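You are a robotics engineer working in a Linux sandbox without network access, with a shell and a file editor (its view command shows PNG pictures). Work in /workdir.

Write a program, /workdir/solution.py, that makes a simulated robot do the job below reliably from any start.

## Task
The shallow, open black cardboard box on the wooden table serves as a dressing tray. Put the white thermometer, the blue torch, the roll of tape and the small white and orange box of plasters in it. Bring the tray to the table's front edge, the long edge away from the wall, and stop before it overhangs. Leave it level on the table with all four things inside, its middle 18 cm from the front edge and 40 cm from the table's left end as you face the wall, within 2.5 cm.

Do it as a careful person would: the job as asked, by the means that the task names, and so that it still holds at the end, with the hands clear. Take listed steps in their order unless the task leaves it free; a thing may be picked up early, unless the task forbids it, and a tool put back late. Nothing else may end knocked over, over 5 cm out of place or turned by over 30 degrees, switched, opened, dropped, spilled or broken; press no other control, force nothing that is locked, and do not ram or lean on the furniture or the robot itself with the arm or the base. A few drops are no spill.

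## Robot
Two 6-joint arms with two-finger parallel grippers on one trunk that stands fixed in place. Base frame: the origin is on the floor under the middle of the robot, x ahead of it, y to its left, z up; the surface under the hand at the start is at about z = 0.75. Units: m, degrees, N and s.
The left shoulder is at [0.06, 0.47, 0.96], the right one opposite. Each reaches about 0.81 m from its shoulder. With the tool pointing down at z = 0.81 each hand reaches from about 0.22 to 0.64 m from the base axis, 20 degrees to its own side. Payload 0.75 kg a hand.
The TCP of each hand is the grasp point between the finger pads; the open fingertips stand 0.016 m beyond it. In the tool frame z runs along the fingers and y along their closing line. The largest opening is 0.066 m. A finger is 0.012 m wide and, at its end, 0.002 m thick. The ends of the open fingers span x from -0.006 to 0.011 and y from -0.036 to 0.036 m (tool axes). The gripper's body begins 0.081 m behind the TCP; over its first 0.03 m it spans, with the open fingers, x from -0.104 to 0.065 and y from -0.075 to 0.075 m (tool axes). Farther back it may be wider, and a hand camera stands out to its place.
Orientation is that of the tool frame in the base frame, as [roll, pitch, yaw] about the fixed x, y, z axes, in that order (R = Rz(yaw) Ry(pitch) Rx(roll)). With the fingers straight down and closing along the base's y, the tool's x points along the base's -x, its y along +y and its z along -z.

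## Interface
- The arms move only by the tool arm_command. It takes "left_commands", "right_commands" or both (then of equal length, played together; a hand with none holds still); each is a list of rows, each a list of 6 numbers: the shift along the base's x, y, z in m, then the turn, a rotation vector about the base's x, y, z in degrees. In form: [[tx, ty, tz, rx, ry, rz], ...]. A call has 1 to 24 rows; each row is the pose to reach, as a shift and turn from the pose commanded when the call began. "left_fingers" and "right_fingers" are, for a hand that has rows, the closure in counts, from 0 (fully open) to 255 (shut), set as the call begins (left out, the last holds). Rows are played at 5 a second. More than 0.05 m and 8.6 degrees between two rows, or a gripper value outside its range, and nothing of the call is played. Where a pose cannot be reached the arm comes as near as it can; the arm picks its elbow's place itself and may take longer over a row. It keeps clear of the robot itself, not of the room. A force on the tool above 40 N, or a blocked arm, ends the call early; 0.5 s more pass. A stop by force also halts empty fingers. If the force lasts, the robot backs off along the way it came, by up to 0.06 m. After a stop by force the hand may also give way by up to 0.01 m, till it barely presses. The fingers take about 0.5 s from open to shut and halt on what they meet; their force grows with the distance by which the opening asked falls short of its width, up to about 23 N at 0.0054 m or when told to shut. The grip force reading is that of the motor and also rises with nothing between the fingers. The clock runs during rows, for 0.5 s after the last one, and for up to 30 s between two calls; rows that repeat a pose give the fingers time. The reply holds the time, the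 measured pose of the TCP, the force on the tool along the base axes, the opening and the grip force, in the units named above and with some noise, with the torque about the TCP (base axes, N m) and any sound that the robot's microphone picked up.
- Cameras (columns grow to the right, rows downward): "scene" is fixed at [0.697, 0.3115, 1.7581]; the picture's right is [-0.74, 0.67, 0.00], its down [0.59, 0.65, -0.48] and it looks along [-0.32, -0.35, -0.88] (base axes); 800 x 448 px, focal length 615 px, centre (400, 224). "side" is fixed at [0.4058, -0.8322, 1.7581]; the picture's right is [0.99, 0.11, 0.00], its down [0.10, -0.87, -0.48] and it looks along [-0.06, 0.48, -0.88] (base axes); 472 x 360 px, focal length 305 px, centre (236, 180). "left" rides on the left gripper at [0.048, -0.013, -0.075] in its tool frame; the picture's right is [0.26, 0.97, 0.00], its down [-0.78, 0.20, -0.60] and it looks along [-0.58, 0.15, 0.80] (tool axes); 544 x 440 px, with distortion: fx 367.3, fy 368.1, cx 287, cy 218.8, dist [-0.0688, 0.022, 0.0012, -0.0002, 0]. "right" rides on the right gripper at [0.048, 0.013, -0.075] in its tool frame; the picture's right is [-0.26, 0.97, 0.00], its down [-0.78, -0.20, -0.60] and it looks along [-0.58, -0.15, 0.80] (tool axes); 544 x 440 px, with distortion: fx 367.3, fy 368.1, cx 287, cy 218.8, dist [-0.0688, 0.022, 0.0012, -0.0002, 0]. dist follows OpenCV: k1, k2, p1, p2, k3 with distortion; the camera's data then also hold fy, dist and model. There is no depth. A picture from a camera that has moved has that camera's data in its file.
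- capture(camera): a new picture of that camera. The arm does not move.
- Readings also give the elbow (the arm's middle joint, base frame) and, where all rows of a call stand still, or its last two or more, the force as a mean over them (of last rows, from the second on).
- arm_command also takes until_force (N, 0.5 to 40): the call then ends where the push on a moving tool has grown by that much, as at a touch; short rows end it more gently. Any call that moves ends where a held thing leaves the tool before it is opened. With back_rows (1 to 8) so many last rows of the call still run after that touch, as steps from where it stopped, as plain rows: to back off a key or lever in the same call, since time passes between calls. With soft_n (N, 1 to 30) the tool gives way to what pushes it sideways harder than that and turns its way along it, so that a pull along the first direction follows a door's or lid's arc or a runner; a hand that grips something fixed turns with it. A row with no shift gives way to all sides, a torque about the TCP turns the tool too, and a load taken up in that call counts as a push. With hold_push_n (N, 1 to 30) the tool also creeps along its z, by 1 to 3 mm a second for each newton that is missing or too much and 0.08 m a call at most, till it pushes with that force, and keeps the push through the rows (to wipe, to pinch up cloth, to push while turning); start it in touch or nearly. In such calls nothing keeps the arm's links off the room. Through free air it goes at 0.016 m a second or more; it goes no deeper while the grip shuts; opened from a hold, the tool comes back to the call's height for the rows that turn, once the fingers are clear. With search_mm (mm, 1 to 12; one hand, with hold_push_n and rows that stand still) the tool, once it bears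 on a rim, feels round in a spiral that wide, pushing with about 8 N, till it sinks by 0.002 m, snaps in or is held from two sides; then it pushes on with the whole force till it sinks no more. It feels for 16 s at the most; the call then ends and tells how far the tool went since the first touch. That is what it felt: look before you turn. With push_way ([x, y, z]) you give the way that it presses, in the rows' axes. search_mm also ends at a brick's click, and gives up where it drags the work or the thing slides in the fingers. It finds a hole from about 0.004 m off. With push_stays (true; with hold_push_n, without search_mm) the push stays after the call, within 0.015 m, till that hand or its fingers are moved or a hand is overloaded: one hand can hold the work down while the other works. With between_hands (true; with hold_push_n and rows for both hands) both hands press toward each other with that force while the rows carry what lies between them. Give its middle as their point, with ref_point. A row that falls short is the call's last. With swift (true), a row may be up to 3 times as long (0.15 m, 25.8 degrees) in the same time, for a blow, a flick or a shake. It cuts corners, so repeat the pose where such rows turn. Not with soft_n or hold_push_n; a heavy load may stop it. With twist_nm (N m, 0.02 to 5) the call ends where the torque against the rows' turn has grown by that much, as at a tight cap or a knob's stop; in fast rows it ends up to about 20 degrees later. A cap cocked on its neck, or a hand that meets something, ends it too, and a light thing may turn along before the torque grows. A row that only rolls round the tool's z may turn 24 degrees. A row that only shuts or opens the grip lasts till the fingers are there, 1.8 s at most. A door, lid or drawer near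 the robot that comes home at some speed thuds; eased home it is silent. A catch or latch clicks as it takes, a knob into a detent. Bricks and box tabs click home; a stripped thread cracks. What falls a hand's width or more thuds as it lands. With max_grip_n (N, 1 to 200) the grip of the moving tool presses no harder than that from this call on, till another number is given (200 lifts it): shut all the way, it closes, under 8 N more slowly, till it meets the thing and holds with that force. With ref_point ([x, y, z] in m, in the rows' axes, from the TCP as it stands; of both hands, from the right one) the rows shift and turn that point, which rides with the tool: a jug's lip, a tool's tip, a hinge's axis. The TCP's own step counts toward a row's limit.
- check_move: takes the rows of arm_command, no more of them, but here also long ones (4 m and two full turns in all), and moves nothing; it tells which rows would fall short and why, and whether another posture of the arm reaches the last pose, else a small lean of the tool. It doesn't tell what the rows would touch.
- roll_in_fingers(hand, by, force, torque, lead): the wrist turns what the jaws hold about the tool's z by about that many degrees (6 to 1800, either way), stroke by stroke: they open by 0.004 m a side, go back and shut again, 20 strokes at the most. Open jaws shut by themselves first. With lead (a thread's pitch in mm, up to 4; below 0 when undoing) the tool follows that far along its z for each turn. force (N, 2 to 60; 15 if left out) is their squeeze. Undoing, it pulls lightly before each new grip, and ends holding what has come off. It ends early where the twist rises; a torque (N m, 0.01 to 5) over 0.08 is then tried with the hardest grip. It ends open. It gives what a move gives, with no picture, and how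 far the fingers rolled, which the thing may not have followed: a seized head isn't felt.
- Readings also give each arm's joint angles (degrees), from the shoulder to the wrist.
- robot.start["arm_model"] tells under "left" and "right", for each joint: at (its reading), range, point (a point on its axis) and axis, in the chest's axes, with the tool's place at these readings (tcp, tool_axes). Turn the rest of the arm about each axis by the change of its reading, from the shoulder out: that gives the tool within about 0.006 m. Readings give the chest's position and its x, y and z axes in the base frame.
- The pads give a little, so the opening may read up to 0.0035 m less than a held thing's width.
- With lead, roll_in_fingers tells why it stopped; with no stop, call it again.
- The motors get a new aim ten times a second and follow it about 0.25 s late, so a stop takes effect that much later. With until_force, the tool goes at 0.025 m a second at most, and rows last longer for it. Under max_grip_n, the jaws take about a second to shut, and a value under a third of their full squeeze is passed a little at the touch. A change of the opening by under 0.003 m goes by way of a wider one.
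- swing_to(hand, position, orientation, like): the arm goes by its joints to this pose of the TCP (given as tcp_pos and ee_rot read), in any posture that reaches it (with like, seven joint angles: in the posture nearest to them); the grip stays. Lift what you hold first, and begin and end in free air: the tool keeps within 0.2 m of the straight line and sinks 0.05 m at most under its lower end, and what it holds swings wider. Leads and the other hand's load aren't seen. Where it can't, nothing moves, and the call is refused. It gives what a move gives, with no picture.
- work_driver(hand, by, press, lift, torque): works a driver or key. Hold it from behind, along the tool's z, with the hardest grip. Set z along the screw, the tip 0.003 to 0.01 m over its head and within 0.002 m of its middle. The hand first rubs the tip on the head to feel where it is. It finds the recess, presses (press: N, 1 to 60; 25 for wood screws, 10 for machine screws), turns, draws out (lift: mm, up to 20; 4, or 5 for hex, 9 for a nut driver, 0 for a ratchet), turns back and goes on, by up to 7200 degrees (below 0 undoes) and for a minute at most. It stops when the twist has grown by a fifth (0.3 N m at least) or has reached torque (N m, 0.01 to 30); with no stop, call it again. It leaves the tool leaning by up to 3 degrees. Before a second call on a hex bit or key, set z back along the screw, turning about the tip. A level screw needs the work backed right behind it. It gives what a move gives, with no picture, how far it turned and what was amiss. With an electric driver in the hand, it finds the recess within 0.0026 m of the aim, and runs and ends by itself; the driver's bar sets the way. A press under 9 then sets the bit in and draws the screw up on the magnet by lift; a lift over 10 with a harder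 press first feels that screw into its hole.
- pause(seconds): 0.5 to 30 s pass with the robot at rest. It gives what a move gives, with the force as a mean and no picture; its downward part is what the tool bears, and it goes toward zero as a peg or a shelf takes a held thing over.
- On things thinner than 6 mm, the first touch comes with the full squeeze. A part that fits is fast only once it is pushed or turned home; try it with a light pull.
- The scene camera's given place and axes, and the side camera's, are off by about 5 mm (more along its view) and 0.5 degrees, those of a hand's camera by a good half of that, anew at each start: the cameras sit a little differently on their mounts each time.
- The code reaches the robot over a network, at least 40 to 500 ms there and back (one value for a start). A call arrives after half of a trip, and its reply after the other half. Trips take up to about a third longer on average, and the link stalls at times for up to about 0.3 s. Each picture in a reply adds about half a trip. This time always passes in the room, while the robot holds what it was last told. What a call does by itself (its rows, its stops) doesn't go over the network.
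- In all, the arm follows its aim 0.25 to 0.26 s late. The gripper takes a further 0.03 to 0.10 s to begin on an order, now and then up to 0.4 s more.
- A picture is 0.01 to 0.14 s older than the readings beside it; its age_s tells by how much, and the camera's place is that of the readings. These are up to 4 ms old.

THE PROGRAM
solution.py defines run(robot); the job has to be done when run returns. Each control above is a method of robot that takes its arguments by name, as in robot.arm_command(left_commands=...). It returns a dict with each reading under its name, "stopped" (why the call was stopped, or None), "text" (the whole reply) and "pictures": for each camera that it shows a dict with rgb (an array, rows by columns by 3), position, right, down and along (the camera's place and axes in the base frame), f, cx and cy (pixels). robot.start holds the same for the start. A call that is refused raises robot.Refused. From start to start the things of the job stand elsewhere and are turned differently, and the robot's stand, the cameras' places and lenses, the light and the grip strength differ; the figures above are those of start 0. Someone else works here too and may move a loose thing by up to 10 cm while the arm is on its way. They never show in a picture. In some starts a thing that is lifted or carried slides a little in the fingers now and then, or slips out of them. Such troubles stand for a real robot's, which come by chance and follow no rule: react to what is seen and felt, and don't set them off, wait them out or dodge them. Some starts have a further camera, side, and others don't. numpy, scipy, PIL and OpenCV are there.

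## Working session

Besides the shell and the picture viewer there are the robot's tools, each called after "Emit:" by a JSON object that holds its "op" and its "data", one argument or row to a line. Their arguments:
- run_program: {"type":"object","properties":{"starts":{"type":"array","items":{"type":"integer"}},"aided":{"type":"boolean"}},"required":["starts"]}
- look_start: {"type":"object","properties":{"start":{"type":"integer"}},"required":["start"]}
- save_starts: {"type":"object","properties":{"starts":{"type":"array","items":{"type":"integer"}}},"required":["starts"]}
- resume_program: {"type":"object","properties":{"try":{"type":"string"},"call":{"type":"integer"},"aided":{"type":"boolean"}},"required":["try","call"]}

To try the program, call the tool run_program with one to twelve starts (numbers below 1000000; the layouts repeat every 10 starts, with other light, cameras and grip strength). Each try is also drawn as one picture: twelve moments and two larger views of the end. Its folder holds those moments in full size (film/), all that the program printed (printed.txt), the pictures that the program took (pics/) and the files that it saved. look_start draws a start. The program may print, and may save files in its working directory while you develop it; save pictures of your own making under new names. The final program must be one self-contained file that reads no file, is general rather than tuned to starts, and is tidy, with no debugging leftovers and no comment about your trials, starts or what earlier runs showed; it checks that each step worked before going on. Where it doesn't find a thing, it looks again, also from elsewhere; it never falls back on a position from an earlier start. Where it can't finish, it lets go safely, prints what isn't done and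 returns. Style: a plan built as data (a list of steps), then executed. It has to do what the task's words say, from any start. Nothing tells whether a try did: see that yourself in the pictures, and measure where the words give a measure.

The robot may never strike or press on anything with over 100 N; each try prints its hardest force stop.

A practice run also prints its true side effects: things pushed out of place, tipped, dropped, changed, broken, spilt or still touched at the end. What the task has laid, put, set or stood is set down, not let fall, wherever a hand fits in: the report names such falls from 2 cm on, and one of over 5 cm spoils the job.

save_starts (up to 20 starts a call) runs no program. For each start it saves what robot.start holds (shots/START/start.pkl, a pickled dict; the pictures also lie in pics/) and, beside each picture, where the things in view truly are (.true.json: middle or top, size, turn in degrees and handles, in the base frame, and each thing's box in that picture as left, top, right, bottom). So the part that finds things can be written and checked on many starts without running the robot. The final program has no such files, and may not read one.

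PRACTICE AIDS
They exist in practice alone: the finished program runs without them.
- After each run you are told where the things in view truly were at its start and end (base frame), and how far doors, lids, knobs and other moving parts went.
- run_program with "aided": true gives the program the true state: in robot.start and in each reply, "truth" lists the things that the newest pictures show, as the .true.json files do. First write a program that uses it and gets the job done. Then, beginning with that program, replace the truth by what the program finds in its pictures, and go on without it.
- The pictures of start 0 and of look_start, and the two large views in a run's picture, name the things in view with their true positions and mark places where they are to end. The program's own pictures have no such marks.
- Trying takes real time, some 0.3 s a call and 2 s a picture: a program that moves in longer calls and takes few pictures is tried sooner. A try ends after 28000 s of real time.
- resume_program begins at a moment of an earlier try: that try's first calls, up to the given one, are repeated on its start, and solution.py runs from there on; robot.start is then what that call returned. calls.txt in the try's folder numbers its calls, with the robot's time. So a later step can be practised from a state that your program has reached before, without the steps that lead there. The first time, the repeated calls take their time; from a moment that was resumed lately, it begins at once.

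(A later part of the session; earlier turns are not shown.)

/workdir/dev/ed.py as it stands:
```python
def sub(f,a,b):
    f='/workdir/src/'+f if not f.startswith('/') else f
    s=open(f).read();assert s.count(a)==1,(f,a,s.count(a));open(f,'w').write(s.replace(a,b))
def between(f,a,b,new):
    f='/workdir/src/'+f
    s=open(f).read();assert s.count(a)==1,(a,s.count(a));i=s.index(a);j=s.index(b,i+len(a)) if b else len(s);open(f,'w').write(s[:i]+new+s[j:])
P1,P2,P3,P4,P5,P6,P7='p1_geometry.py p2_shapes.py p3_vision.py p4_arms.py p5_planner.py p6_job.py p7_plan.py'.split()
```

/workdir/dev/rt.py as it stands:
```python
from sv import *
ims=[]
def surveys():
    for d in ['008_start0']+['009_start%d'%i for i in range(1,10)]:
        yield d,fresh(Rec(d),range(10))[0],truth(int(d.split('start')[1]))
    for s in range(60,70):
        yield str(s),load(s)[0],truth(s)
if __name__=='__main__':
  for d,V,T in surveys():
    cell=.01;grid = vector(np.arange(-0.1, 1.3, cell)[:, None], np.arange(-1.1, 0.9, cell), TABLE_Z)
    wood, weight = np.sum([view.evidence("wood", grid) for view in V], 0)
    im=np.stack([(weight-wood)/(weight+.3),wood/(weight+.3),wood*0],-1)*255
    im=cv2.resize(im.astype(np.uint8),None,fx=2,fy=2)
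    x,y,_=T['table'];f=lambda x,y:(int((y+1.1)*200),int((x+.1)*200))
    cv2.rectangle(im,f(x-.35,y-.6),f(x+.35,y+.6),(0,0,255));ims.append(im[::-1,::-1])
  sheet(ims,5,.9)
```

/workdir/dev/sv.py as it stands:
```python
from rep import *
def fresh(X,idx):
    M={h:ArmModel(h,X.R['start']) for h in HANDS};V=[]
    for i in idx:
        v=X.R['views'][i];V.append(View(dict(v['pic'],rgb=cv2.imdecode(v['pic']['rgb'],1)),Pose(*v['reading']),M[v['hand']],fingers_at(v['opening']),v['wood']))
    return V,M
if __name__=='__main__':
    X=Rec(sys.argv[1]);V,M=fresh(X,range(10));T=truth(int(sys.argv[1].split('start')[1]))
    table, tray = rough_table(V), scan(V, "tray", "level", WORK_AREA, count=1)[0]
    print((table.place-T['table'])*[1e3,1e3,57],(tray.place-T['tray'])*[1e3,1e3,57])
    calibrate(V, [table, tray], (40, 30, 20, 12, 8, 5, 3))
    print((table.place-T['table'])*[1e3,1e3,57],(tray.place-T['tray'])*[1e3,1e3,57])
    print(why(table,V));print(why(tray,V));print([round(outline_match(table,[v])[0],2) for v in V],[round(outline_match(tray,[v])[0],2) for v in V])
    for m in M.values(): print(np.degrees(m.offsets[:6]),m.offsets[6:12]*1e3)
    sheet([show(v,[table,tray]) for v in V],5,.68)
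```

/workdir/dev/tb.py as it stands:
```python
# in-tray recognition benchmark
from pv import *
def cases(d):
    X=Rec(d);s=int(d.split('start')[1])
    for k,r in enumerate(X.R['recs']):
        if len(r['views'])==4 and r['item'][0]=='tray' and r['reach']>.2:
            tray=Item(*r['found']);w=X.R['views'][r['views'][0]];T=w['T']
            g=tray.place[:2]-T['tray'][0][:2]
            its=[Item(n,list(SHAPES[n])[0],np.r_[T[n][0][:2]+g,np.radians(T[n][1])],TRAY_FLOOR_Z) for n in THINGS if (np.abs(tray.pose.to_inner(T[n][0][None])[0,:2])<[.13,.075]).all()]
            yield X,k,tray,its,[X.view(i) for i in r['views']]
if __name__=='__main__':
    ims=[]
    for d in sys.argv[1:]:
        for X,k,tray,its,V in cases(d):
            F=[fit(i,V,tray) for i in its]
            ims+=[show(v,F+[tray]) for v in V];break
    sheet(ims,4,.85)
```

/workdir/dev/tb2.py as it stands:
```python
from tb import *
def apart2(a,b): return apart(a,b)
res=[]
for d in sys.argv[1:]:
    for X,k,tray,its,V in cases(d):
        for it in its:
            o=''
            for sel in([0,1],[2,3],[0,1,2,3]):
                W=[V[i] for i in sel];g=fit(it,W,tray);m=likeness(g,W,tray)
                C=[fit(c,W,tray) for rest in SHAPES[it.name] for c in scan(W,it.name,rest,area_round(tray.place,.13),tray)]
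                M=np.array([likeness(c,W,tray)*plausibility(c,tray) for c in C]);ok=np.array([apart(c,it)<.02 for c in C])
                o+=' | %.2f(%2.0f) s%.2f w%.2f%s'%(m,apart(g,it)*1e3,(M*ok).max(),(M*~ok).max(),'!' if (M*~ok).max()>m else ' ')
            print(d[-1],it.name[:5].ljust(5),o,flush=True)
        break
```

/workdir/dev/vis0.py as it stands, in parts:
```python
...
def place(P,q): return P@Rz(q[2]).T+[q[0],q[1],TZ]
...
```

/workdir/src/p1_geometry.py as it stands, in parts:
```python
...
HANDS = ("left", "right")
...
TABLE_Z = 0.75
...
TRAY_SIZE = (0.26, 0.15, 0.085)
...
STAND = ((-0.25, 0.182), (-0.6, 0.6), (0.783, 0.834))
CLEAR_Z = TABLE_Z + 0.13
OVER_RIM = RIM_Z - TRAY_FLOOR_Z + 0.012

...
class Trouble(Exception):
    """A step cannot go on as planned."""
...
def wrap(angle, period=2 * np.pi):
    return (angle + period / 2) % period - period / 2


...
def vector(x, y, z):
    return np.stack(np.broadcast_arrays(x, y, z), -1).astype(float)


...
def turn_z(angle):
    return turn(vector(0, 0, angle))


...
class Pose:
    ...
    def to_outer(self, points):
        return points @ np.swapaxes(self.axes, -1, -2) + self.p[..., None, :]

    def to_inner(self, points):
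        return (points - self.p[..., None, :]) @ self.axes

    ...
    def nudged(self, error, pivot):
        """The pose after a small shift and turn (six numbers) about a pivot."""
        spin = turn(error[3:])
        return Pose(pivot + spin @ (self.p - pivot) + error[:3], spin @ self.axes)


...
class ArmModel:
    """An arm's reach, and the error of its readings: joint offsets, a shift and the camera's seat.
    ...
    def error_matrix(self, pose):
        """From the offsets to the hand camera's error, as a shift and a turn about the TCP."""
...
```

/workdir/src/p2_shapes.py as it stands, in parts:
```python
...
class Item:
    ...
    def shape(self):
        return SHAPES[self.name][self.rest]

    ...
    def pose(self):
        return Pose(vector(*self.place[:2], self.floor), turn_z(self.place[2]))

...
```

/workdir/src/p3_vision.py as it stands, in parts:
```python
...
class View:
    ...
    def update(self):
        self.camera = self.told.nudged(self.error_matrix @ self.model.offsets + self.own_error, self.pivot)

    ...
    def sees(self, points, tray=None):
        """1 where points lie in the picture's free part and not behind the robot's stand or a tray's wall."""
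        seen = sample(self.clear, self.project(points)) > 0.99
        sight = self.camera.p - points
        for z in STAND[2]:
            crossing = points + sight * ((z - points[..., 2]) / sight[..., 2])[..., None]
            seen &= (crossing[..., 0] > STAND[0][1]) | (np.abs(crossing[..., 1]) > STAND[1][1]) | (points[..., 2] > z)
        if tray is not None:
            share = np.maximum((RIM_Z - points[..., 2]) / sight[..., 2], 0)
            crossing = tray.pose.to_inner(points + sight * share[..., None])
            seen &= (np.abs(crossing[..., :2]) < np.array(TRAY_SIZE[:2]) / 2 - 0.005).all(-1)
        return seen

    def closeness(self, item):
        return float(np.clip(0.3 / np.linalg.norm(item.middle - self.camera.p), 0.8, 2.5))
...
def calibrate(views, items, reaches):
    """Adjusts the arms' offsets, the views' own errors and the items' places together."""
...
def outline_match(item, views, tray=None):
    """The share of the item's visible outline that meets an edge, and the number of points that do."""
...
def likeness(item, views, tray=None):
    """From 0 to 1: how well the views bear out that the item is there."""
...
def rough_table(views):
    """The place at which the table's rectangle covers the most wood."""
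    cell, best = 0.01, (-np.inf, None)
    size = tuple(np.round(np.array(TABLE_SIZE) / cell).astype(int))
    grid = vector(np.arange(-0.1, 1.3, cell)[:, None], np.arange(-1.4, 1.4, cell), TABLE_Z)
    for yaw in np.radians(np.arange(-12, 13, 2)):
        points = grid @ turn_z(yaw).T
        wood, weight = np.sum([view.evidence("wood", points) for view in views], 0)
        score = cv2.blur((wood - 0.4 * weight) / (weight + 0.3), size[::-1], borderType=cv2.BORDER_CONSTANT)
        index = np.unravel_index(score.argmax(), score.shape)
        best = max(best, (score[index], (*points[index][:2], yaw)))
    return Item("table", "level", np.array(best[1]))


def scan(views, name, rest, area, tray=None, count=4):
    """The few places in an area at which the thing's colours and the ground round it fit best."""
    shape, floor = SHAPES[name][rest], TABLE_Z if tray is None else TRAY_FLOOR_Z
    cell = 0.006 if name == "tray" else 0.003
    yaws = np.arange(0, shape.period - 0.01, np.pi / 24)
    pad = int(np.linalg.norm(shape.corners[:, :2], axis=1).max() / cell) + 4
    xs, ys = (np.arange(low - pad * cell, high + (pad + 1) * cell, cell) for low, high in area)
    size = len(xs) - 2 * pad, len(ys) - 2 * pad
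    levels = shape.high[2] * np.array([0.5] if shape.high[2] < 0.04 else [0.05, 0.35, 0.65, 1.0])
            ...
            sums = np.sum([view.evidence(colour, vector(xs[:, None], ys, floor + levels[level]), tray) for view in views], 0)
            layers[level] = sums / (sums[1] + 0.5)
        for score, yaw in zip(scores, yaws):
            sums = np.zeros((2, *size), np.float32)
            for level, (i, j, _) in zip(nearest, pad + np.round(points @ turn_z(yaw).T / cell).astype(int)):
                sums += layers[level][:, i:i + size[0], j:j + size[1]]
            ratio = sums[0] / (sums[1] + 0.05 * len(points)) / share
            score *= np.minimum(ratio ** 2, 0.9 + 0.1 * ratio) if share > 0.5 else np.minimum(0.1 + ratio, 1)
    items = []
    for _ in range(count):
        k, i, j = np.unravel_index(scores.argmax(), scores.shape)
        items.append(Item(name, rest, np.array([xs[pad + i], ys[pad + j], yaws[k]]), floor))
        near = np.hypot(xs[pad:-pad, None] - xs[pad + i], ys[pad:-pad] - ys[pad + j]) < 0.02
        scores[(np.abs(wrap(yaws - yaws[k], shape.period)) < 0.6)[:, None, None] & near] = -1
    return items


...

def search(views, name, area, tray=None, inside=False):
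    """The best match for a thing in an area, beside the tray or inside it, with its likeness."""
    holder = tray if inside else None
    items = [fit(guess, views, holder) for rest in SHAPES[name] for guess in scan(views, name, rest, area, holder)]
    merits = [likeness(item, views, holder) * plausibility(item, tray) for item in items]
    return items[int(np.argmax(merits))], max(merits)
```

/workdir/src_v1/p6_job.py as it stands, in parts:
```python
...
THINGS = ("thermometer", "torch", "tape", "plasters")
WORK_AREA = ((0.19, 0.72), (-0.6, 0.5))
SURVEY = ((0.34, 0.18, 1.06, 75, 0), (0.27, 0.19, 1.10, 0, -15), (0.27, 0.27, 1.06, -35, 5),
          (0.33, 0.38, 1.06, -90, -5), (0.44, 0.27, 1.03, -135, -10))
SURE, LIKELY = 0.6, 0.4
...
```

View /workdir/m0.png

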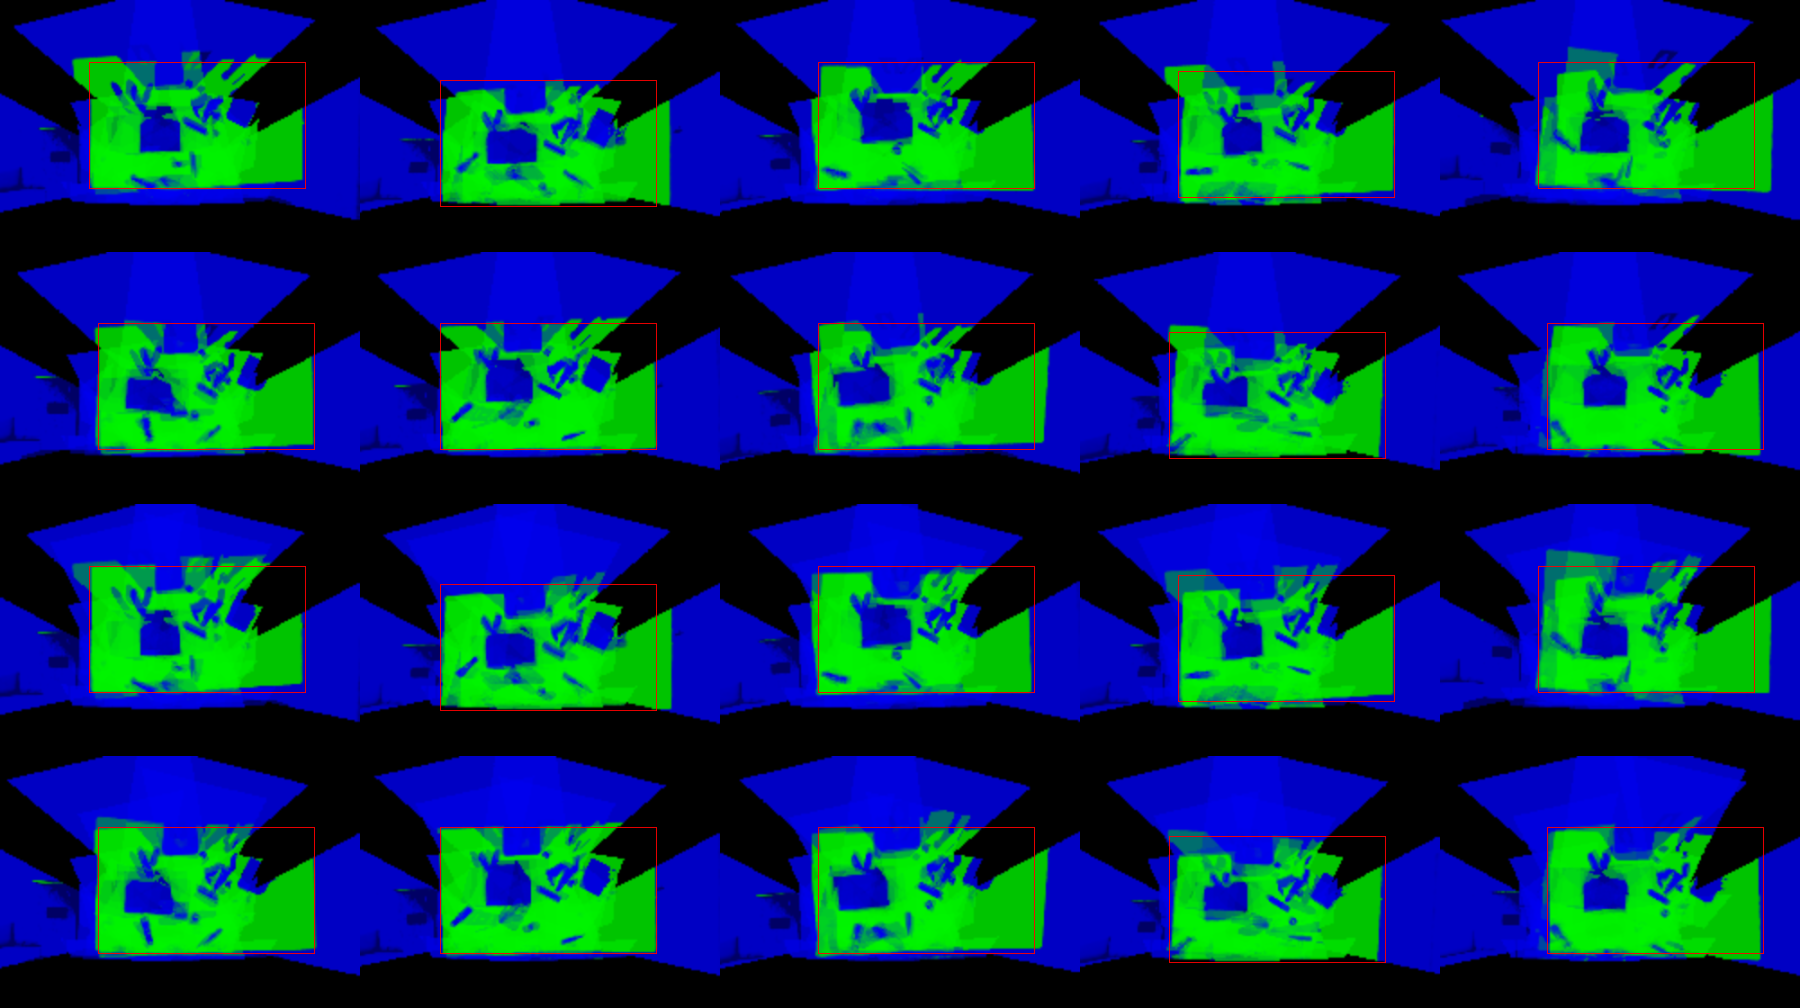

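```bash
cd /workdir/dev && python3 - <<'EOF'
from ed import *
sub(P3,"(wood - 0.4 * weight)","(wood - 0.1 * weight)")
sub(P3,"""def search(views, name, area, tray=None, inside=False):
    \"\"\"The best match for a thing in an area, beside the tray or inside it, with its likeness.\"\"\"
""","""def search(views, name, area, tray=None, inside=False):
    \"\"\"The best match for a thing in an area, beside the tray or inside it, with its likeness.\"\"\"
""")
EOF
cat > sv3.py <<'EOF'
from rt import *
rng=np.random.default_rng(int(sys.argv[1]))
for k,(d,V,T) in enumerate(surveys()):
  if k%2!=int(sys.argv[1])%2: continue
  for rep in range(3):
    for m in {v.model for v in V}:
        m.offsets[:]=0;m.extra=rng.normal(0,1,len(m.SPREAD))*m.SPREAD*.7*(rep>0)
    for v in V:
        v.own_error[:]=0
        if rep==0: v.told0=v.told
        v.told=v.told0.nudged(v.error_matrix@v.model.extra,v.pivot);v.update()
    table=rough_table(V)
    e=lambda it,n:np.r_[(it.place[:2]-T[n][:2])*1e3,np.degrees(wrap(it.place[2]-T[n][2],np.pi))].round()
    o=f"{d} {e(table,'table')}"
    calibrate(V,[table],(60,40,30,20,12,8))
    o+=f" {e(table,'table')}"
    tray,l=search(V,'tray',WORK_AREA)
    o+=f" tray {e(tray,'tray')} {l:.2f}"
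    calibrate(V,[table,tray],(20,12,8,5,3))
    print(o,'=>',e(table,'table'),e(tray,'tray'),'%.2f %.2f'%(outline_match(table,V)[0],likeness(tray,V)),flush=True)
EOF
(python3 sv3.py 0 > /tmp/a.txt &  python3 sv3.py 1 > /tmp/b.txt; wait); cat /tmp/a.txt /tmp/b.txt
```

```text
008_start0 [ 4. 22.  4.] [-5.  0.  0.] tray [-2. -1.  0.] 0.76 => [-7.  7.  0.] [-1.  3.  0.] 0.93 0.93
008_start0 [-27.  40.   4.] [-8.  1.  0.] tray [-4.  5. -0.] 0.72 => [-10.   6.   0.] [-3.  3.  0.] 0.93 0.93
008_start0 [-12. -10.   2.] [-6. -2. -1.] tray [ 0. -1. -1.] 0.88 => [-8.  4. -1.] [ 0.  1. -1.] 0.93 0.93
009_start2 [-10.  20.   0.] [-4. -2. -0.] tray [ 1. -2. -0.] 0.91 => [-6.  1. -0.] [ 2. -1. -0.] 0.94 0.90
009_start2 [-21. -10.   2.] [-5. -0. -0.] tray [ 0.  1. -0.] 0.88 => [-7.  4. -0.] [ 0.  0. -0.] 0.95 0.90
009_start2 [-2. 41.  2.] [-4.  3. -0.] tray [ 1.  1. -0.] 0.91 => [-6.  4. -0.] [ 2.  1. -0.] 0.94 0.90
009_start4 [-12. -91.  -2.] [-1. -4.  0.] tray [ 2. -5.  0.] 0.88 => [-2. -0.  0.] [ 3. -4.  0.] 0.94 0.94
009_start4 [-35. -21.  -6.] [-2. -2.  1.] tray [ 1. -5.  0.] 0.81 => [-3.  2.  1.] [ 1. -2.  1.] 0.94 0.94
009_start4 [ -80. -157.   -6.] [-103. -143.   -5.] tray [  12. -104.   50.] 0.12 => [ -76. -149.   -5.] [  17. -111.   50.] 0.46 0.14
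009_start6 [-0.  0.  0.] [-5. -4. -0.] tray [-2. -3.  0.] 0.83 => [-7.  2.  0.] [-1. -1. -0.] 0.93 0.87
009_start6 [-14. -21.   2.] [-104.   -6.   -3.] tray [-26.   1.  -0.] 0.28 => [-27.  -7.  -3.] [-10. -10.  -3.] 0.71 0.69
009_start6 [-5. 29.  2.] [-4. -7. -1.] tray [ 2. -7. -1.] 0.88 => [-6. -1. -1.] [ 3. -5. -1.] 0.93 0.88
009_start8 [ 4. 22. -2.] [ 4. 12.  1.] tray [-2.  8.  1.] 0.92 => [ 1. 11.  1.] [-2.  8.  1.] 0.88 0.93
009_start8 [-7. -7. -2.] [-16.   7.  -0.] tray [-4.  4. -0.] 0.74 => [ 6. 10.  1.] [1. 7. 1.] 0.89 0.93
009_start8 [-11.  25.  -4.] [-27.   2.  -1.] tray [-9. -0. -1.] 0.74 => [-1. 13.  1.] [-3.  9.  1.] 0.88 0.93
60 [17. 21.  2.] [-3.  0.  0.] tray [-1. -1.  0.] 0.71 => [-7.  7.  0.] [-1.  3.  0.] 0.92 0.92
60 [-0. 42.  6.] [-5. -5. -0.] tray [-0. -6. -0.] 0.72 => [-8.  2. -0.] [-1. -2. -0.] 0.92 0.93
60 [-5. 11.  4.] [0. 3. 1.] tray [ 3. -1.  0.] 0.69 => [-3.  9.  0.] [2. 5. 0.] 0.92 0.92
62 [-12.  30.   2.] [-4.  2. -0.] tray [ 1.  0. -0.] 0.91 => [-6.  4. -0.] [ 2.  1. -0.] 0.94 0.92
62 [-12.  20.   2.] [-4.  1. -0.] tray [ 1.  1. -0.] 0.91 => [-6.  5. -0.] [1. 1. 0.] 0.94 0.92
62 [-24. 130.  -2.] [-6.  2. -1.] tray [-1.  0. -1.] 0.87 => [-8.  4. -1.] [ 1.  1. -1.] 0.94 0.92
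64 [ -0. -30.   0.] [ 1. -5.  0.] tray [ 3. -4.  0.] 0.84 => [-2.  0.  0.] [ 3. -3.  0.] 0.94 0.94
64 [-0.  0.  0.] [2. 1. 1.] tray [2. 0. 1.] 0.83 => [-2.  6.  1.] [1. 2. 1.] 0.93 0.94
64 [-19. -10.  -2.] [-1. -2.  0.] tray [ 1. -2.  0.] 0.88 => [-4.  3.  0.] [ 1. -0.  0.] 0.94 0.94
66 [-0.  0.  0.] [-4. -5. -0.] tray [-0. -2.  1.] 0.84 => [-6.  2.  0.] [-0. -0.  0.] 0.93 0.90
66 [-40. -40.   0.] [-3. -2. -0.] tray [ 0. -1.  0.] 0.82 => [-5.  2.  0.] [ 1. -1.  0.] 0.93 0.89
66 [20. 10.  0.] [-5. -9. -1.] tray [-1. -5.  0.] 0.78 => [-7. -0. -0.] [-0. -3. -0.] 0.93 0.89
68 [ 4. 22. -2.] [-5. 10.  1.] tray [-3.  8.  1.] 0.85 => [ 1. 12.  0.] [-2.  8.  0.] 0.88 0.93
68 [-60.   0.   0.] [-5. 13.  0.] tray [-2.  9.  0.] 0.83 => [-3. 11. -0.] [-2.  7. -0.] 0.88 0.93
68 [-0. 60.  0.] [-6.  9.  1.] tray [-3.  7.  1.] 0.85 => [ 0. 11.  1.] [-3.  7.  1.] 0.88 0.94
009_start1 [-30. -30.   0.] [4. 3. 1.] tray [0. 1. 1.] 0.85 => [8. 7. 1.] [1. 3. 1.] 0.87 0.92
009_start1 [-5.  7.  2.] [-0.  2.  2.] tray [-4.  0.  3.] 0.72 => [8. 7. 2.] [-2.  2.  2.] 0.88 0.92
009_start1 [-22. -34.  -4.] [-13.   1.   0.] tray [-1.  3.  1.] 0.64 => [9. 6. 1.] [2. 2. 1.] 0.87 0.92
009_start3 [-48.   2.  -2.] [-2.  9.  1.] tray [-2.  7.  0.] 0.90 => [-6. 11.  1.] [-2.  8.  1.] 0.93 0.94
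009_start3 [-12.  15.   6.] [-4.  6.  1.] tray [-2.  4. -1.] 0.68 => [-7. 10.  0.] [-2.  7.  0.] 0.93 0.94
009_start3 [-57. -15.  -4.] [-134.   16.    0.] tray [-11.  16.   1.] 0.53 => [-157.    9.    1.] [-2.  7.  0.] 0.73 0.93
009_start5 [-20.  10.   0.] [-2. -2. -0.] tray [ 1. -2. -1.] 0.75 => [-5.  3. -0.] [ 2.  0. -0.] 0.94 0.90
009_start5 [-30.   0.   0.] [-4. -3.  0.] tray [-4.  4. -7.] 0.29 => [-6.  1. -0.] [ 2. -1. -0.] 0.94 0.90
009_start5 [-11.   9.   2.] [-5. -8. -1.] tray [-1. -8. -2.] 0.72 => [-9. -1. -1.] [ 1. -3. -1.] 0.94 0.90
009_start7 [ 8. 19.  2.] [-0.  8.  1.] tray [1. 6. 0.] 0.93 => [-2. 10.  0.] [2. 7. 0.] 0.94 0.93
009_start7 [-12.  17.   4.] [-3.  5.  0.] tray [ 3.  3. -1.] 0.89 => [-5.  7. -0.] [ 4.  4. -0.] 0.94 0.93
009_start7 [-75. -11.  -6.] [-3. 10.  1.] tray [-1.  8.  0.] 0.83 => [-4. 13.  0.] [ 1. 10.  0.] 0.94 0.93
009_start9 [-10.  11.  -2.] [-4. -4.  0.] tray [-2. -2.  0.] 0.89 => [-7. -2.  0.] [-2. -3.  0.] 0.88 0.95
009_start9 [-0. 29.  2.] [-44. -29.   4.] tray [ 26. -25.   5.] 0.18 => [-110.   -7.    5.] [23. -1.  5.] 0.67 0.60
009_start9 [-20.  30.   0.] [ -0. -34.   1.] tray [ -5. -13.   2.] 0.38 => [-7. -1.  0.] [-1. -3.  0.] 0.89 0.95
61 [ 10. -20.   0.] [1. 8. 0.] tray [-1.  2.  0.] 0.89 => [4. 8. 1.] [0. 3. 1.] 0.87 0.92
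61 [-14. -13.   2.] [4. 5. 0.] tray [5. 0. 0.] 0.89 => [7. 7. 0.] [5. 2. 0.] 0.87 0.92
61 [ 10. -60.   0.] [1. 6. 0.] tray [-1. -1.  0.] 0.70 => [3. 6. 0.] [2. 2. 1.] 0.87 0.92
63 [-31.   8.   2.] [-4.  7.  1.] tray [-2.  6.  1.] 0.90 => [-6.  8.  1.] [-2.  6.  1.] 0.93 0.95
63 [ 7. 17.  6.] [-4.  7.  1.] tray [-6.  5.  1.] 0.89 => [-7.  8.  1.] [-5.  5.  1.] 0.93 0.95
63 [-32.  28.   2.] [-1.  5.  0.] tray [1. 6. 0.] 0.90 => [-4.  8.  1.] [0. 5. 1.] 0.93 0.95
65 [9. 9. 2.] [-3.  0. -0.] tray [-1.  1. -3.] 0.58 => [-6.  3. -0.] [ 2.  0. -0.] 0.93 0.90
65 [ 10. -22.   4.] [-2. -2. -1.] tray [ 5. -2. -1.] 0.89 => [-3.  0. -0.] [ 5. -2. -0.] 0.93 0.90
65 [-15.  12.  -4.] [-73. -17.  -4.] tray [-16. -14.  -3.] 0.43 => [-10.  -5.  -0.] [-1. -7. -0.] 0.72 0.74
67 [ 8. 29.  2.] [-82.   1.  -2.] tray [-18.   5.   1.] 0.35 => [-5.  8.  0.] [-0.  6.  1.] 0.93 0.93
67 [27. 30.  4.] [32. 15.  4.] tray [15.  9.  3.] 0.61 => [29. 21.  4.] [13. 16.  4.] 0.77 0.77
67 [ 8. 39.  2.] [-6. 10.  1.] tray [-3.  5.  0.] 0.82 => [-8.  6.  0.] [-3.  3.  1.] 0.93 0.93
69 [-20.  11.  -2.] [-6. -3.  0.] tray [-2. -2.  0.] 0.88 => [-7. -0.  0.] [-2. -2.  0.] 0.91 0.96
69 [-43.  56.  -6.] [ -7. -10.  -1.] tray [ 1. -9. -1.] 0.80 => [-8. -4. -0.] [ 0. -6. -0.] 0.91 0.96
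69 [-53. -46.  -4.] [-11. -32.   3.] tray [  9. -27.  17.] 0.14 => [-4.  1.  1.] [-2. -2.  1.] 0.90 0.96
```

```bash
cd /workdir/dev && python3 - <<'EOF'
from ed import *
s=open('/workdir/src/'+P3).read()
s+='''

def set_offsets(views, offsets):
    for view in views:
        view.model.offsets[:], view.own_error[:] = offsets[view.model.hand], 0
        view.update()


def find_table_and_tray(views, rng):
    """Fits the table, the tray and the arms' offsets, from new first guesses till the edges agree."""
    fits = []
    for trial in range(10):
        if trial % 2 == 0:
            set_offsets(views, {hand: rng.normal(0, ArmModel.SPREAD * trial / 10) for hand in HANDS})
        table = rough_table(views)
        calibrate(views, [table], (50, 30, 20, 12, 8))
        tray = search(views, "tray", WORK_AREA)[0]
        calibrate(views, [table, tray], (20, 12, 8, 5, 3))
        merit = min(outline_match(table, views)[0], likeness(tray, views))
        fits.append((merit, table, tray, {view.model.hand: view.model.offsets.copy() for view in views}))
        if merit > 0.84:
            break
    merit, table, tray, offsets = max(fits, key=lambda found: found[0])
    if merit < 0.7:
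        raise Trouble("the table and the tray do not show clearly")
    set_offsets(views, offsets)
    calibrate(views, [table, tray], (8, 5, 3))
    return table, tray
'''
open('/workdir/src/'+P3,'w').write(s)
sub(P6,"WORK_AREA = ((0.19, 0.72), (-0.6, 0.5))\n","")
sub(P1,"CLEAR_Z = TABLE_Z + 0.13\n","WORK_AREA = ((0.19, 0.72), (-0.6, 0.5))\nCLEAR_Z = TABLE_Z + 0.13\n")
EOF
cat > sv3.py <<'EOF'
from rt import *
import lib
rng=np.random.default_rng(int(sys.argv[1]))
G=find_table_and_tray.__globals__;_r=G['rough_table'];n=[0]
def rr(v): n[0]+=1;return _r(v)
G['rough_table']=rr
for k,(d,V,T) in enumerate(surveys()):
  if k%2!=int(sys.argv[1])%2: continue
  o=d
  for rep in range(5):
    for m in {v.model for v in V}:
        m.extra=rng.normal(0,1,len(m.SPREAD))*m.SPREAD*.7*(rep>0)
    for v in V:
        if rep==0: v.told0=v.told
        v.told=v.told0.nudged(v.error_matrix@v.model.extra,v.pivot)
    n[0]=0
    try: table,tray=find_table_and_tray(V,rng)
    except Trouble: o+=' | FAIL';continue
    g=table.pose.to_outer(vector(-.17,.2,0))[0][:2]-T['table'][:2]-[-.17,.2]
    o+=' | %d: %s %.2f %.2f'%(n[0],(g*1e3).round().astype(int),outline_match(table,V)[0],likeness(tray,V))
  print(o,flush=True)
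EOF
(python3 sv3.py 0 > /tmp/a.txt &  python3 sv3.py 1 > /tmp/b.txt; wait); cat /tmp/a.txt /tmp/b.txt
```

```text
008_start0 | 1: [-8  6] 0.93 0.93 | 1: [-6  5] 0.93 0.93 | 1: [-9  7] 0.93 0.93 | 1: [-10   5] 0.93 0.94 | 1: [-9  8] 0.93 0.93
009_start2 | 1: [-5  2] 0.94 0.90 | 1: [-6  0] 0.95 0.90 | 1: [-6  3] 0.95 0.91 | 1: [-6 -1] 0.95 0.90 | 1: [-5  3] 0.95 0.90
009_start4 | 1: [-4 -1] 0.94 0.94 | 1: [-4  2] 0.94 0.94 | 1: [-4  2] 0.94 0.94 | 2: [-4 -4] 0.94 0.94 | 1: [-5 -1] 0.94 0.94
009_start6 | 1: [-8  2] 0.93 0.87 | 1: [-10  -2] 0.93 0.87 | 1: [-10   1] 0.93 0.87 | 1: [-7  5] 0.93 0.87 | 1: [-10   1] 0.93 0.88
009_start8 | 1: [-1 10] 0.88 0.93 | 1: [-4 10] 0.88 0.93 | 1: [ 2 12] 0.88 0.93 | 1: [-4 14] 0.88 0.92 | 1: [ 2 14] 0.88 0.93
60 | 1: [-8  6] 0.92 0.92 | 1: [-9  9] 0.92 0.93 | 1: [-7  4] 0.92 0.92 | 1: [-7  4] 0.92 0.92 | 1: [-6  7] 0.92 0.92
62 | 1: [-5  5] 0.94 0.92 | 1: [-6  7] 0.94 0.93 | 1: [-5  2] 0.94 0.92 | 1: [-9  4] 0.94 0.92 | 1: [-4  4] 0.94 0.92
64 | 1: [-3 -1] 0.94 0.94 | 1: [-6  5] 0.93 0.95 | 1: [-5  0] 0.93 0.94 | 1: [-4  2] 0.94 0.94 | 1: [-5 -2] 0.94 0.94
66 | 1: [-7  2] 0.93 0.89 | 1: [-8  1] 0.93 0.89 | 1: [-8 -1] 0.93 0.89 | 1: [-9  3] 0.93 0.89 | 1: [-7 -1] 0.93 0.89
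68 | 1: [-1 10] 0.88 0.93 | 1: [-4 11] 0.89 0.93 | 1: [-2 11] 0.89 0.94 | 1: [-2  8] 0.88 0.93 | 1: [ 2 12] 0.88 0.93
009_start1 | 1: [4 4] 0.87 0.92 | 1: [5 3] 0.87 0.92 | 1: [2 5] 0.87 0.92 | 1: [6 2] 0.86 0.92 | 1: [2 3] 0.87 0.92
009_start3 | 1: [-8  8] 0.93 0.94 | 1: [-5  8] 0.93 0.93 | 8: [-8 10] 0.93 0.93 | 1: [-11   7] 0.93 0.94 | 1: [-11   7] 0.93 0.94
009_start5 | 1: [-5  4] 0.95 0.90 | 1: [-3  0] 0.94 0.90 | 1: [-8  4] 0.94 0.90 | 3: [-5  2] 0.94 0.90 | 1: [-6  4] 0.94 0.90
009_start7 | 1: [-4  9] 0.94 0.93 | 1: [-3  9] 0.94 0.93 | 1: [-3  7] 0.94 0.94 | 1: [-4  9] 0.94 0.93 | 1: [-5  7] 0.94 0.93
009_start9 | 1: [-8 -2] 0.89 0.95 | 1: [-5  3] 0.89 0.95 | 1: [-11  -5] 0.89 0.95 | 1: [-8 -1] 0.89 0.95 | 1: [-10  -2] 0.89 0.95
61 | 1: [1 6] 0.87 0.92 | 1: [-2  5] 0.87 0.92 | 1: [1 4] 0.87 0.92 | 1: [3 7] 0.87 0.92 | 1: [3 5] 0.87 0.92
63 | 1: [-7  7] 0.93 0.95 | 1: [-7  5] 0.93 0.95 | 1: [-9  8] 0.93 0.95 | 1: [-7  6] 0.93 0.95 | 1: [-7  7] 0.93 0.94
65 | 1: [-5  3] 0.93 0.90 | 1: [-4  6] 0.93 0.90 | 1: [-5  2] 0.93 0.90 | 1: [-3  2] 0.93 0.90 | 1: [-6  2] 0.93 0.90
67 | 1: [-6  7] 0.93 0.93 | 10: [10 11] 0.80 0.78 | 1: [-5  6] 0.93 0.92 | 1: [-6  9] 0.93 0.93 | 1: [-8  3] 0.94 0.93
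69 | 1: [-8  0] 0.90 0.96 | 1: [-5  0] 0.89 0.96 | 1: [-11  -4] 0.90 0.96 | 1: [-8 -4] 0.90 0.96 | 1: [-8  2] 0.89 0.96
```

```bash
cd /workdir/dev && (python3 tb2.py 008_start0 009_start1 009_start2 009_start3 009_start4 > /tmp/a.txt &  python3 tb2.py 009_start5 009_start6 009_start7 009_start9 > /tmp/b.txt; wait); cat /tmp/a.txt /tmp/b.txt; python3 tb.py 008_start0 009_start1 009_start3
```

```text
0 therm  | 0.36( 8) s0.38 w0.00  | 0.63( 5) s0.63 w0.00  | 0.56( 3) s0.54 w0.00 
0 torch  | 0.62( 3) s0.62 w0.29  | 0.73( 3) s0.70 w0.14  | 0.73( 3) s0.73 w0.00 
0 tape   | 0.56( 2) s0.54 w0.52  | 0.53( 4) s0.54 w0.49  | 0.61( 4) s0.61 w0.53 
0 plast  | 0.71( 2) s0.71 w0.40  | 0.63( 3) s0.63 w0.28  | 0.69( 2) s0.68 w0.43 
1 therm  | 0.34( 6) s0.42 w0.27  | 0.50( 8) s0.50 w0.27  | 0.50( 8) s0.50 w0.23 
1 torch  | 0.53( 2) s0.00 w0.00  | 0.57( 2) s0.57 w0.00  | 0.58( 2) s0.58 w0.00 
1 tape   | 0.43( 3) s0.51 w0.37  | 0.63( 1) s0.63 w0.46  | 0.57( 2) s0.55 w0.44 
1 plast  | 0.76( 4) s0.77 w0.40  | 0.70( 4) s0.72 w0.37  | 0.77( 4) s0.76 w0.27 
2 therm  | 0.60( 4) s0.60 w0.00  | 0.55( 3) s0.56 w0.21  | 0.59( 2) s0.62 w0.29 
2 torch  | 0.48( 8) s0.47 w0.22  | 0.38( 5) s0.37 w0.25  | 0.44( 5) s0.43 w0.00 
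2 tape   | 0.67( 1) s0.65 w0.59  | 0.66( 1) s0.66 w0.50  | 0.69( 1) s0.69 w0.53 
2 plast  | 0.61( 1) s0.61 w0.00  | 0.63( 2) s0.63 w0.25  | 0.64( 1) s0.63 w0.25 
3 therm  | 0.54(11) s0.53 w0.18  | 0.49( 3) s0.49 w0.23  | 0.52( 3) s0.52 w0.09 
3 torch  | 0.64( 2) s0.66 w0.00  | 0.69( 3) s0.00 w0.00  | 0.75( 3) s0.00 w0.00 
3 tape   | 0.09( 9) s0.21 w0.14! | 0.12( 1) s0.12 w0.14! | 0.16( 3) s0.11 w0.07 
3 plast  | 0.62( 2) s0.63 w0.20  | 0.53( 2) s0.70 w0.54! | 0.68( 1) s0.68 w0.26 
4 therm  | 0.00( 6) s0.00 w0.20! | 0.00( 3) s0.00 w0.30! | 0.00( 2) s0.00 w0.26!
4 torch  | 0.67( 6) s0.67 w0.30  | 0.73( 3) s0.73 w0.41  | 0.67( 4) s0.67 w0.39 
4 tape   | 0.39( 6) s0.28 w0.29  | 0.58( 5) s0.39 w0.47  | 0.42( 5) s0.28 w0.32 
4 plast  | 0.40( 6) s0.43 w0.27  | 0.20( 2) s0.33 w0.47! | 0.46( 4) s0.49 w0.28 
5 therm  | 0.37( 9) s0.00 w0.08  | 0.54( 4) s0.54 w0.19  | 0.48( 5) s0.48 w0.18 
5 torch  | 0.27(10) s0.19 w0.00  | 0.43( 6) s0.00 w0.00  | 0.39( 8) s0.40 w0.36 
5 tape   | 0.47( 1) s0.58 w0.48! | 0.53( 1) s0.53 w0.57! | 0.52( 1) s0.50 w0.46 
5 plast  | 0.67( 6) s0.65 w0.42  | 0.74( 4) s0.53 w0.51  | 0.68( 3) s0.67 w0.26 
6 therm  | 0.15(18) s0.00 w0.14  | 0.16( 3) s0.00 w0.15  | 0.17( 4) s0.00 w0.19!
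6 torch  | 0.24( 1) s0.25 w0.00  | 0.31( 3) s0.00 w0.00  | 0.32( 1) s0.32 w0.00 
6 tape   | 0.57( 1) s0.57 w0.47  | 0.65( 2) s0.63 w0.44  | 0.67( 2) s0.66 w0.49 
6 plast  | 0.51( 1) s0.50 w0.25  | 0.55( 2) s0.55 w0.34  | 0.58( 1) s0.58 w0.35 
7 therm  | 0.76( 1) s0.76 w0.43  | 0.67( 4) s0.67 w0.42  | 0.77( 1) s0.77 w0.47 
7 torch  | 0.66( 1) s0.55 w0.00  | 0.60( 4) s0.59 w0.35  | 0.64( 2) s0.64 w0.45 
7 tape   | 0.03( 6) s0.00 w0.20! | 0.07( 5) s0.09 w0.26! | 0.04( 1) s0.00 w0.17!
7 plast  | 0.51( 4) s0.41 w0.28  | 0.57( 2) s0.57 w0.38  | 0.51( 4) s0.50 w0.36 
9 therm  | 0.86( 5) s0.87 w0.51  | 0.82( 2) s0.81 w0.45  | 0.84( 4) s0.84 w0.54 
9 torch  | 0.69( 4) s0.72 w0.00  | 0.72( 4) s0.76 w0.00  | 0.71( 4) s0.77 w0.00 
9 tape   | 0.43( 3) s0.43 w0.39  | 0.43( 2) s0.42 w0.36  | 0.46( 2) s0.44 w0.43 
9 plast  | 0.71( 4) s0.72 w0.46  | 0.78( 2) s0.78 w0.42  | 0.78( 1) s0.78 w0.37 
```

View /workdir/m0.png

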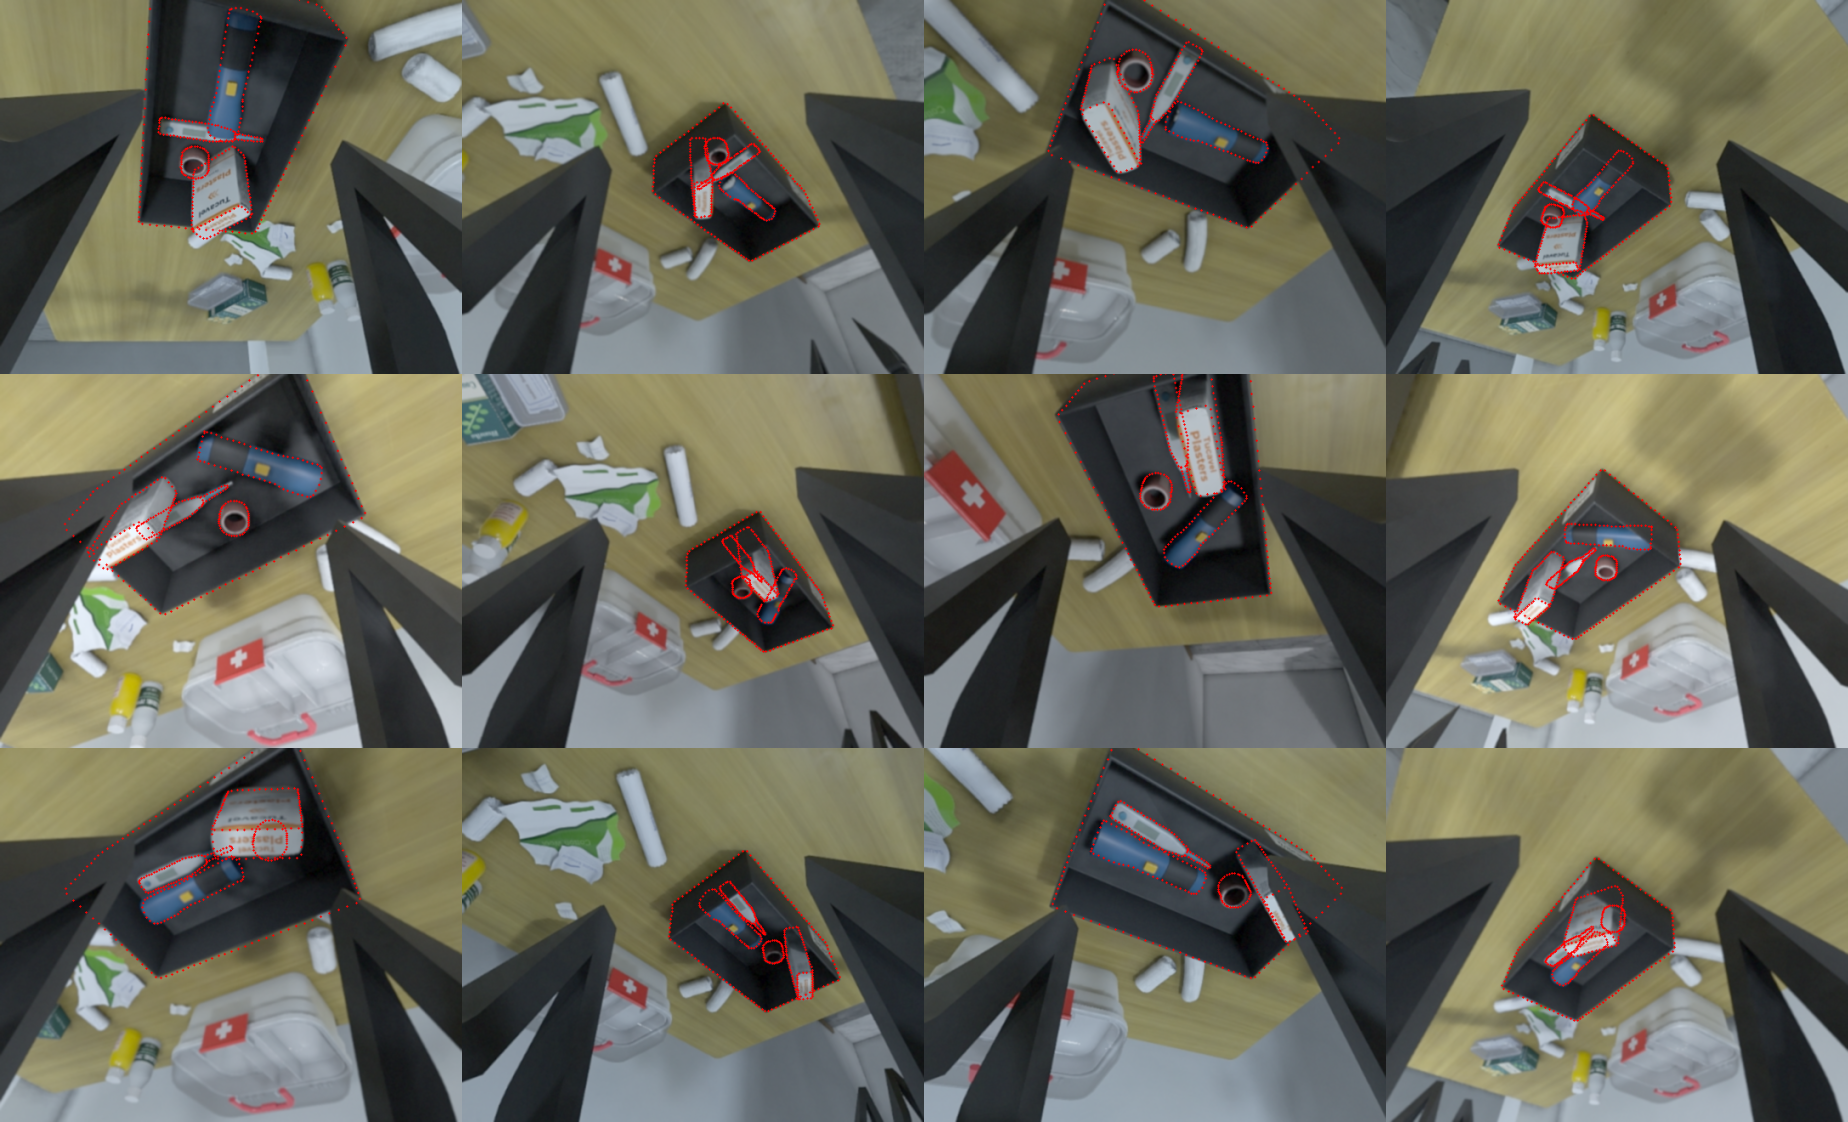

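```bash
cd /workdir/dev && python3 - <<'EOF'
from ed import *
sub(P3,"""    items = []
    for _ in range(count):
""","""    if tray is not None:
        room = np.array(TRAY_SIZE) / 2 - np.abs(tray.pose.to_inner(vector(xs[pad:-pad, None], ys[pad:-pad], 0)))
        needed = np.abs(shape.corners @ turn_z(tray.place[2] - yaws)).max(1)
        scores *= (needed[:, None, None] < room + 0.01)[..., :2].all(-1)
    items = []
    for _ in range(5):
""")
sub(P3,"def scan(views, name, rest, area, tray=None, count=4):","def scan(views, name, rest, area, tray=None):")
EOF
(python3 tb2.py 008_start0 009_start1 009_start2 009_start3 009_start4 > /tmp/a.txt &  python3 tb2.py 009_start5 009_start6 009_start7 009_start9 > /tmp/b.txt; wait); cat /tmp/a.txt /tmp/b.txt | grep -E 'torch|therm'
```

```text
0 therm  | 0.36( 8) s0.38 w0.23  | 0.63( 5) s0.63 w0.00  | 0.56( 3) s0.55 w0.00 
0 torch  | 0.62( 3) s0.62 w0.33  | 0.73( 3) s0.70 w0.25  | 0.73( 3) s0.73 w0.20 
1 therm  | 0.34( 6) s0.42 w0.30  | 0.50( 8) s0.50 w0.27  | 0.50( 8) s0.50 w0.23 
1 torch  | 0.53( 2) s0.51 w0.32  | 0.57( 2) s0.57 w0.32  | 0.58( 2) s0.58 w0.38 
2 therm  | 0.60( 4) s0.60 w0.39  | 0.55( 3) s0.56 w0.21  | 0.59( 2) s0.62 w0.29 
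2 torch  | 0.48( 8) s0.47 w0.42  | 0.38( 5) s0.37 w0.25  | 0.44( 5) s0.43 w0.18 
3 therm  | 0.54(11) s0.53 w0.18  | 0.49( 3) s0.49 w0.23  | 0.52( 3) s0.52 w0.18 
3 torch  | 0.64( 2) s0.66 w0.00  | 0.69( 3) s0.71 w0.36  | 0.75( 3) s0.75 w0.00 
4 therm  | 0.00( 6) s0.00 w0.20! | 0.00( 3) s0.00 w0.30! | 0.00( 2) s0.00 w0.26!
4 torch  | 0.67( 6) s0.67 w0.40  | 0.73( 3) s0.73 w0.41  | 0.67( 4) s0.67 w0.39 
5 therm  | 0.37( 9) s0.28 w0.17  | 0.54( 4) s0.55 w0.23  | 0.48( 5) s0.48 w0.18 
5 torch  | 0.27(10) s0.27 w0.22  | 0.43( 6) s0.00 w0.38  | 0.39( 8) s0.40 w0.36 
6 therm  | 0.15(18) s0.00 w0.27! | 0.16( 3) s0.00 w0.15  | 0.17( 4) s0.00 w0.19!
6 torch  | 0.24( 1) s0.25 w0.24  | 0.31( 3) s0.34 w0.23  | 0.32( 1) s0.32 w0.22 
7 therm  | 0.76( 1) s0.76 w0.43  | 0.67( 4) s0.71 w0.42  | 0.77( 1) s0.77 w0.47 
7 torch  | 0.66( 1) s0.66 w0.15  | 0.60( 4) s0.61 w0.43  | 0.64( 2) s0.64 w0.47 
9 therm  | 0.86( 5) s0.87 w0.51  | 0.82( 2) s0.82 w0.45  | 0.84( 4) s0.84 w0.54 
9 torch  | 0.69( 4) s0.72 w0.00  | 0.72( 4) s0.76 w0.29  | 0.71( 4) s0.77 w0.31 
```

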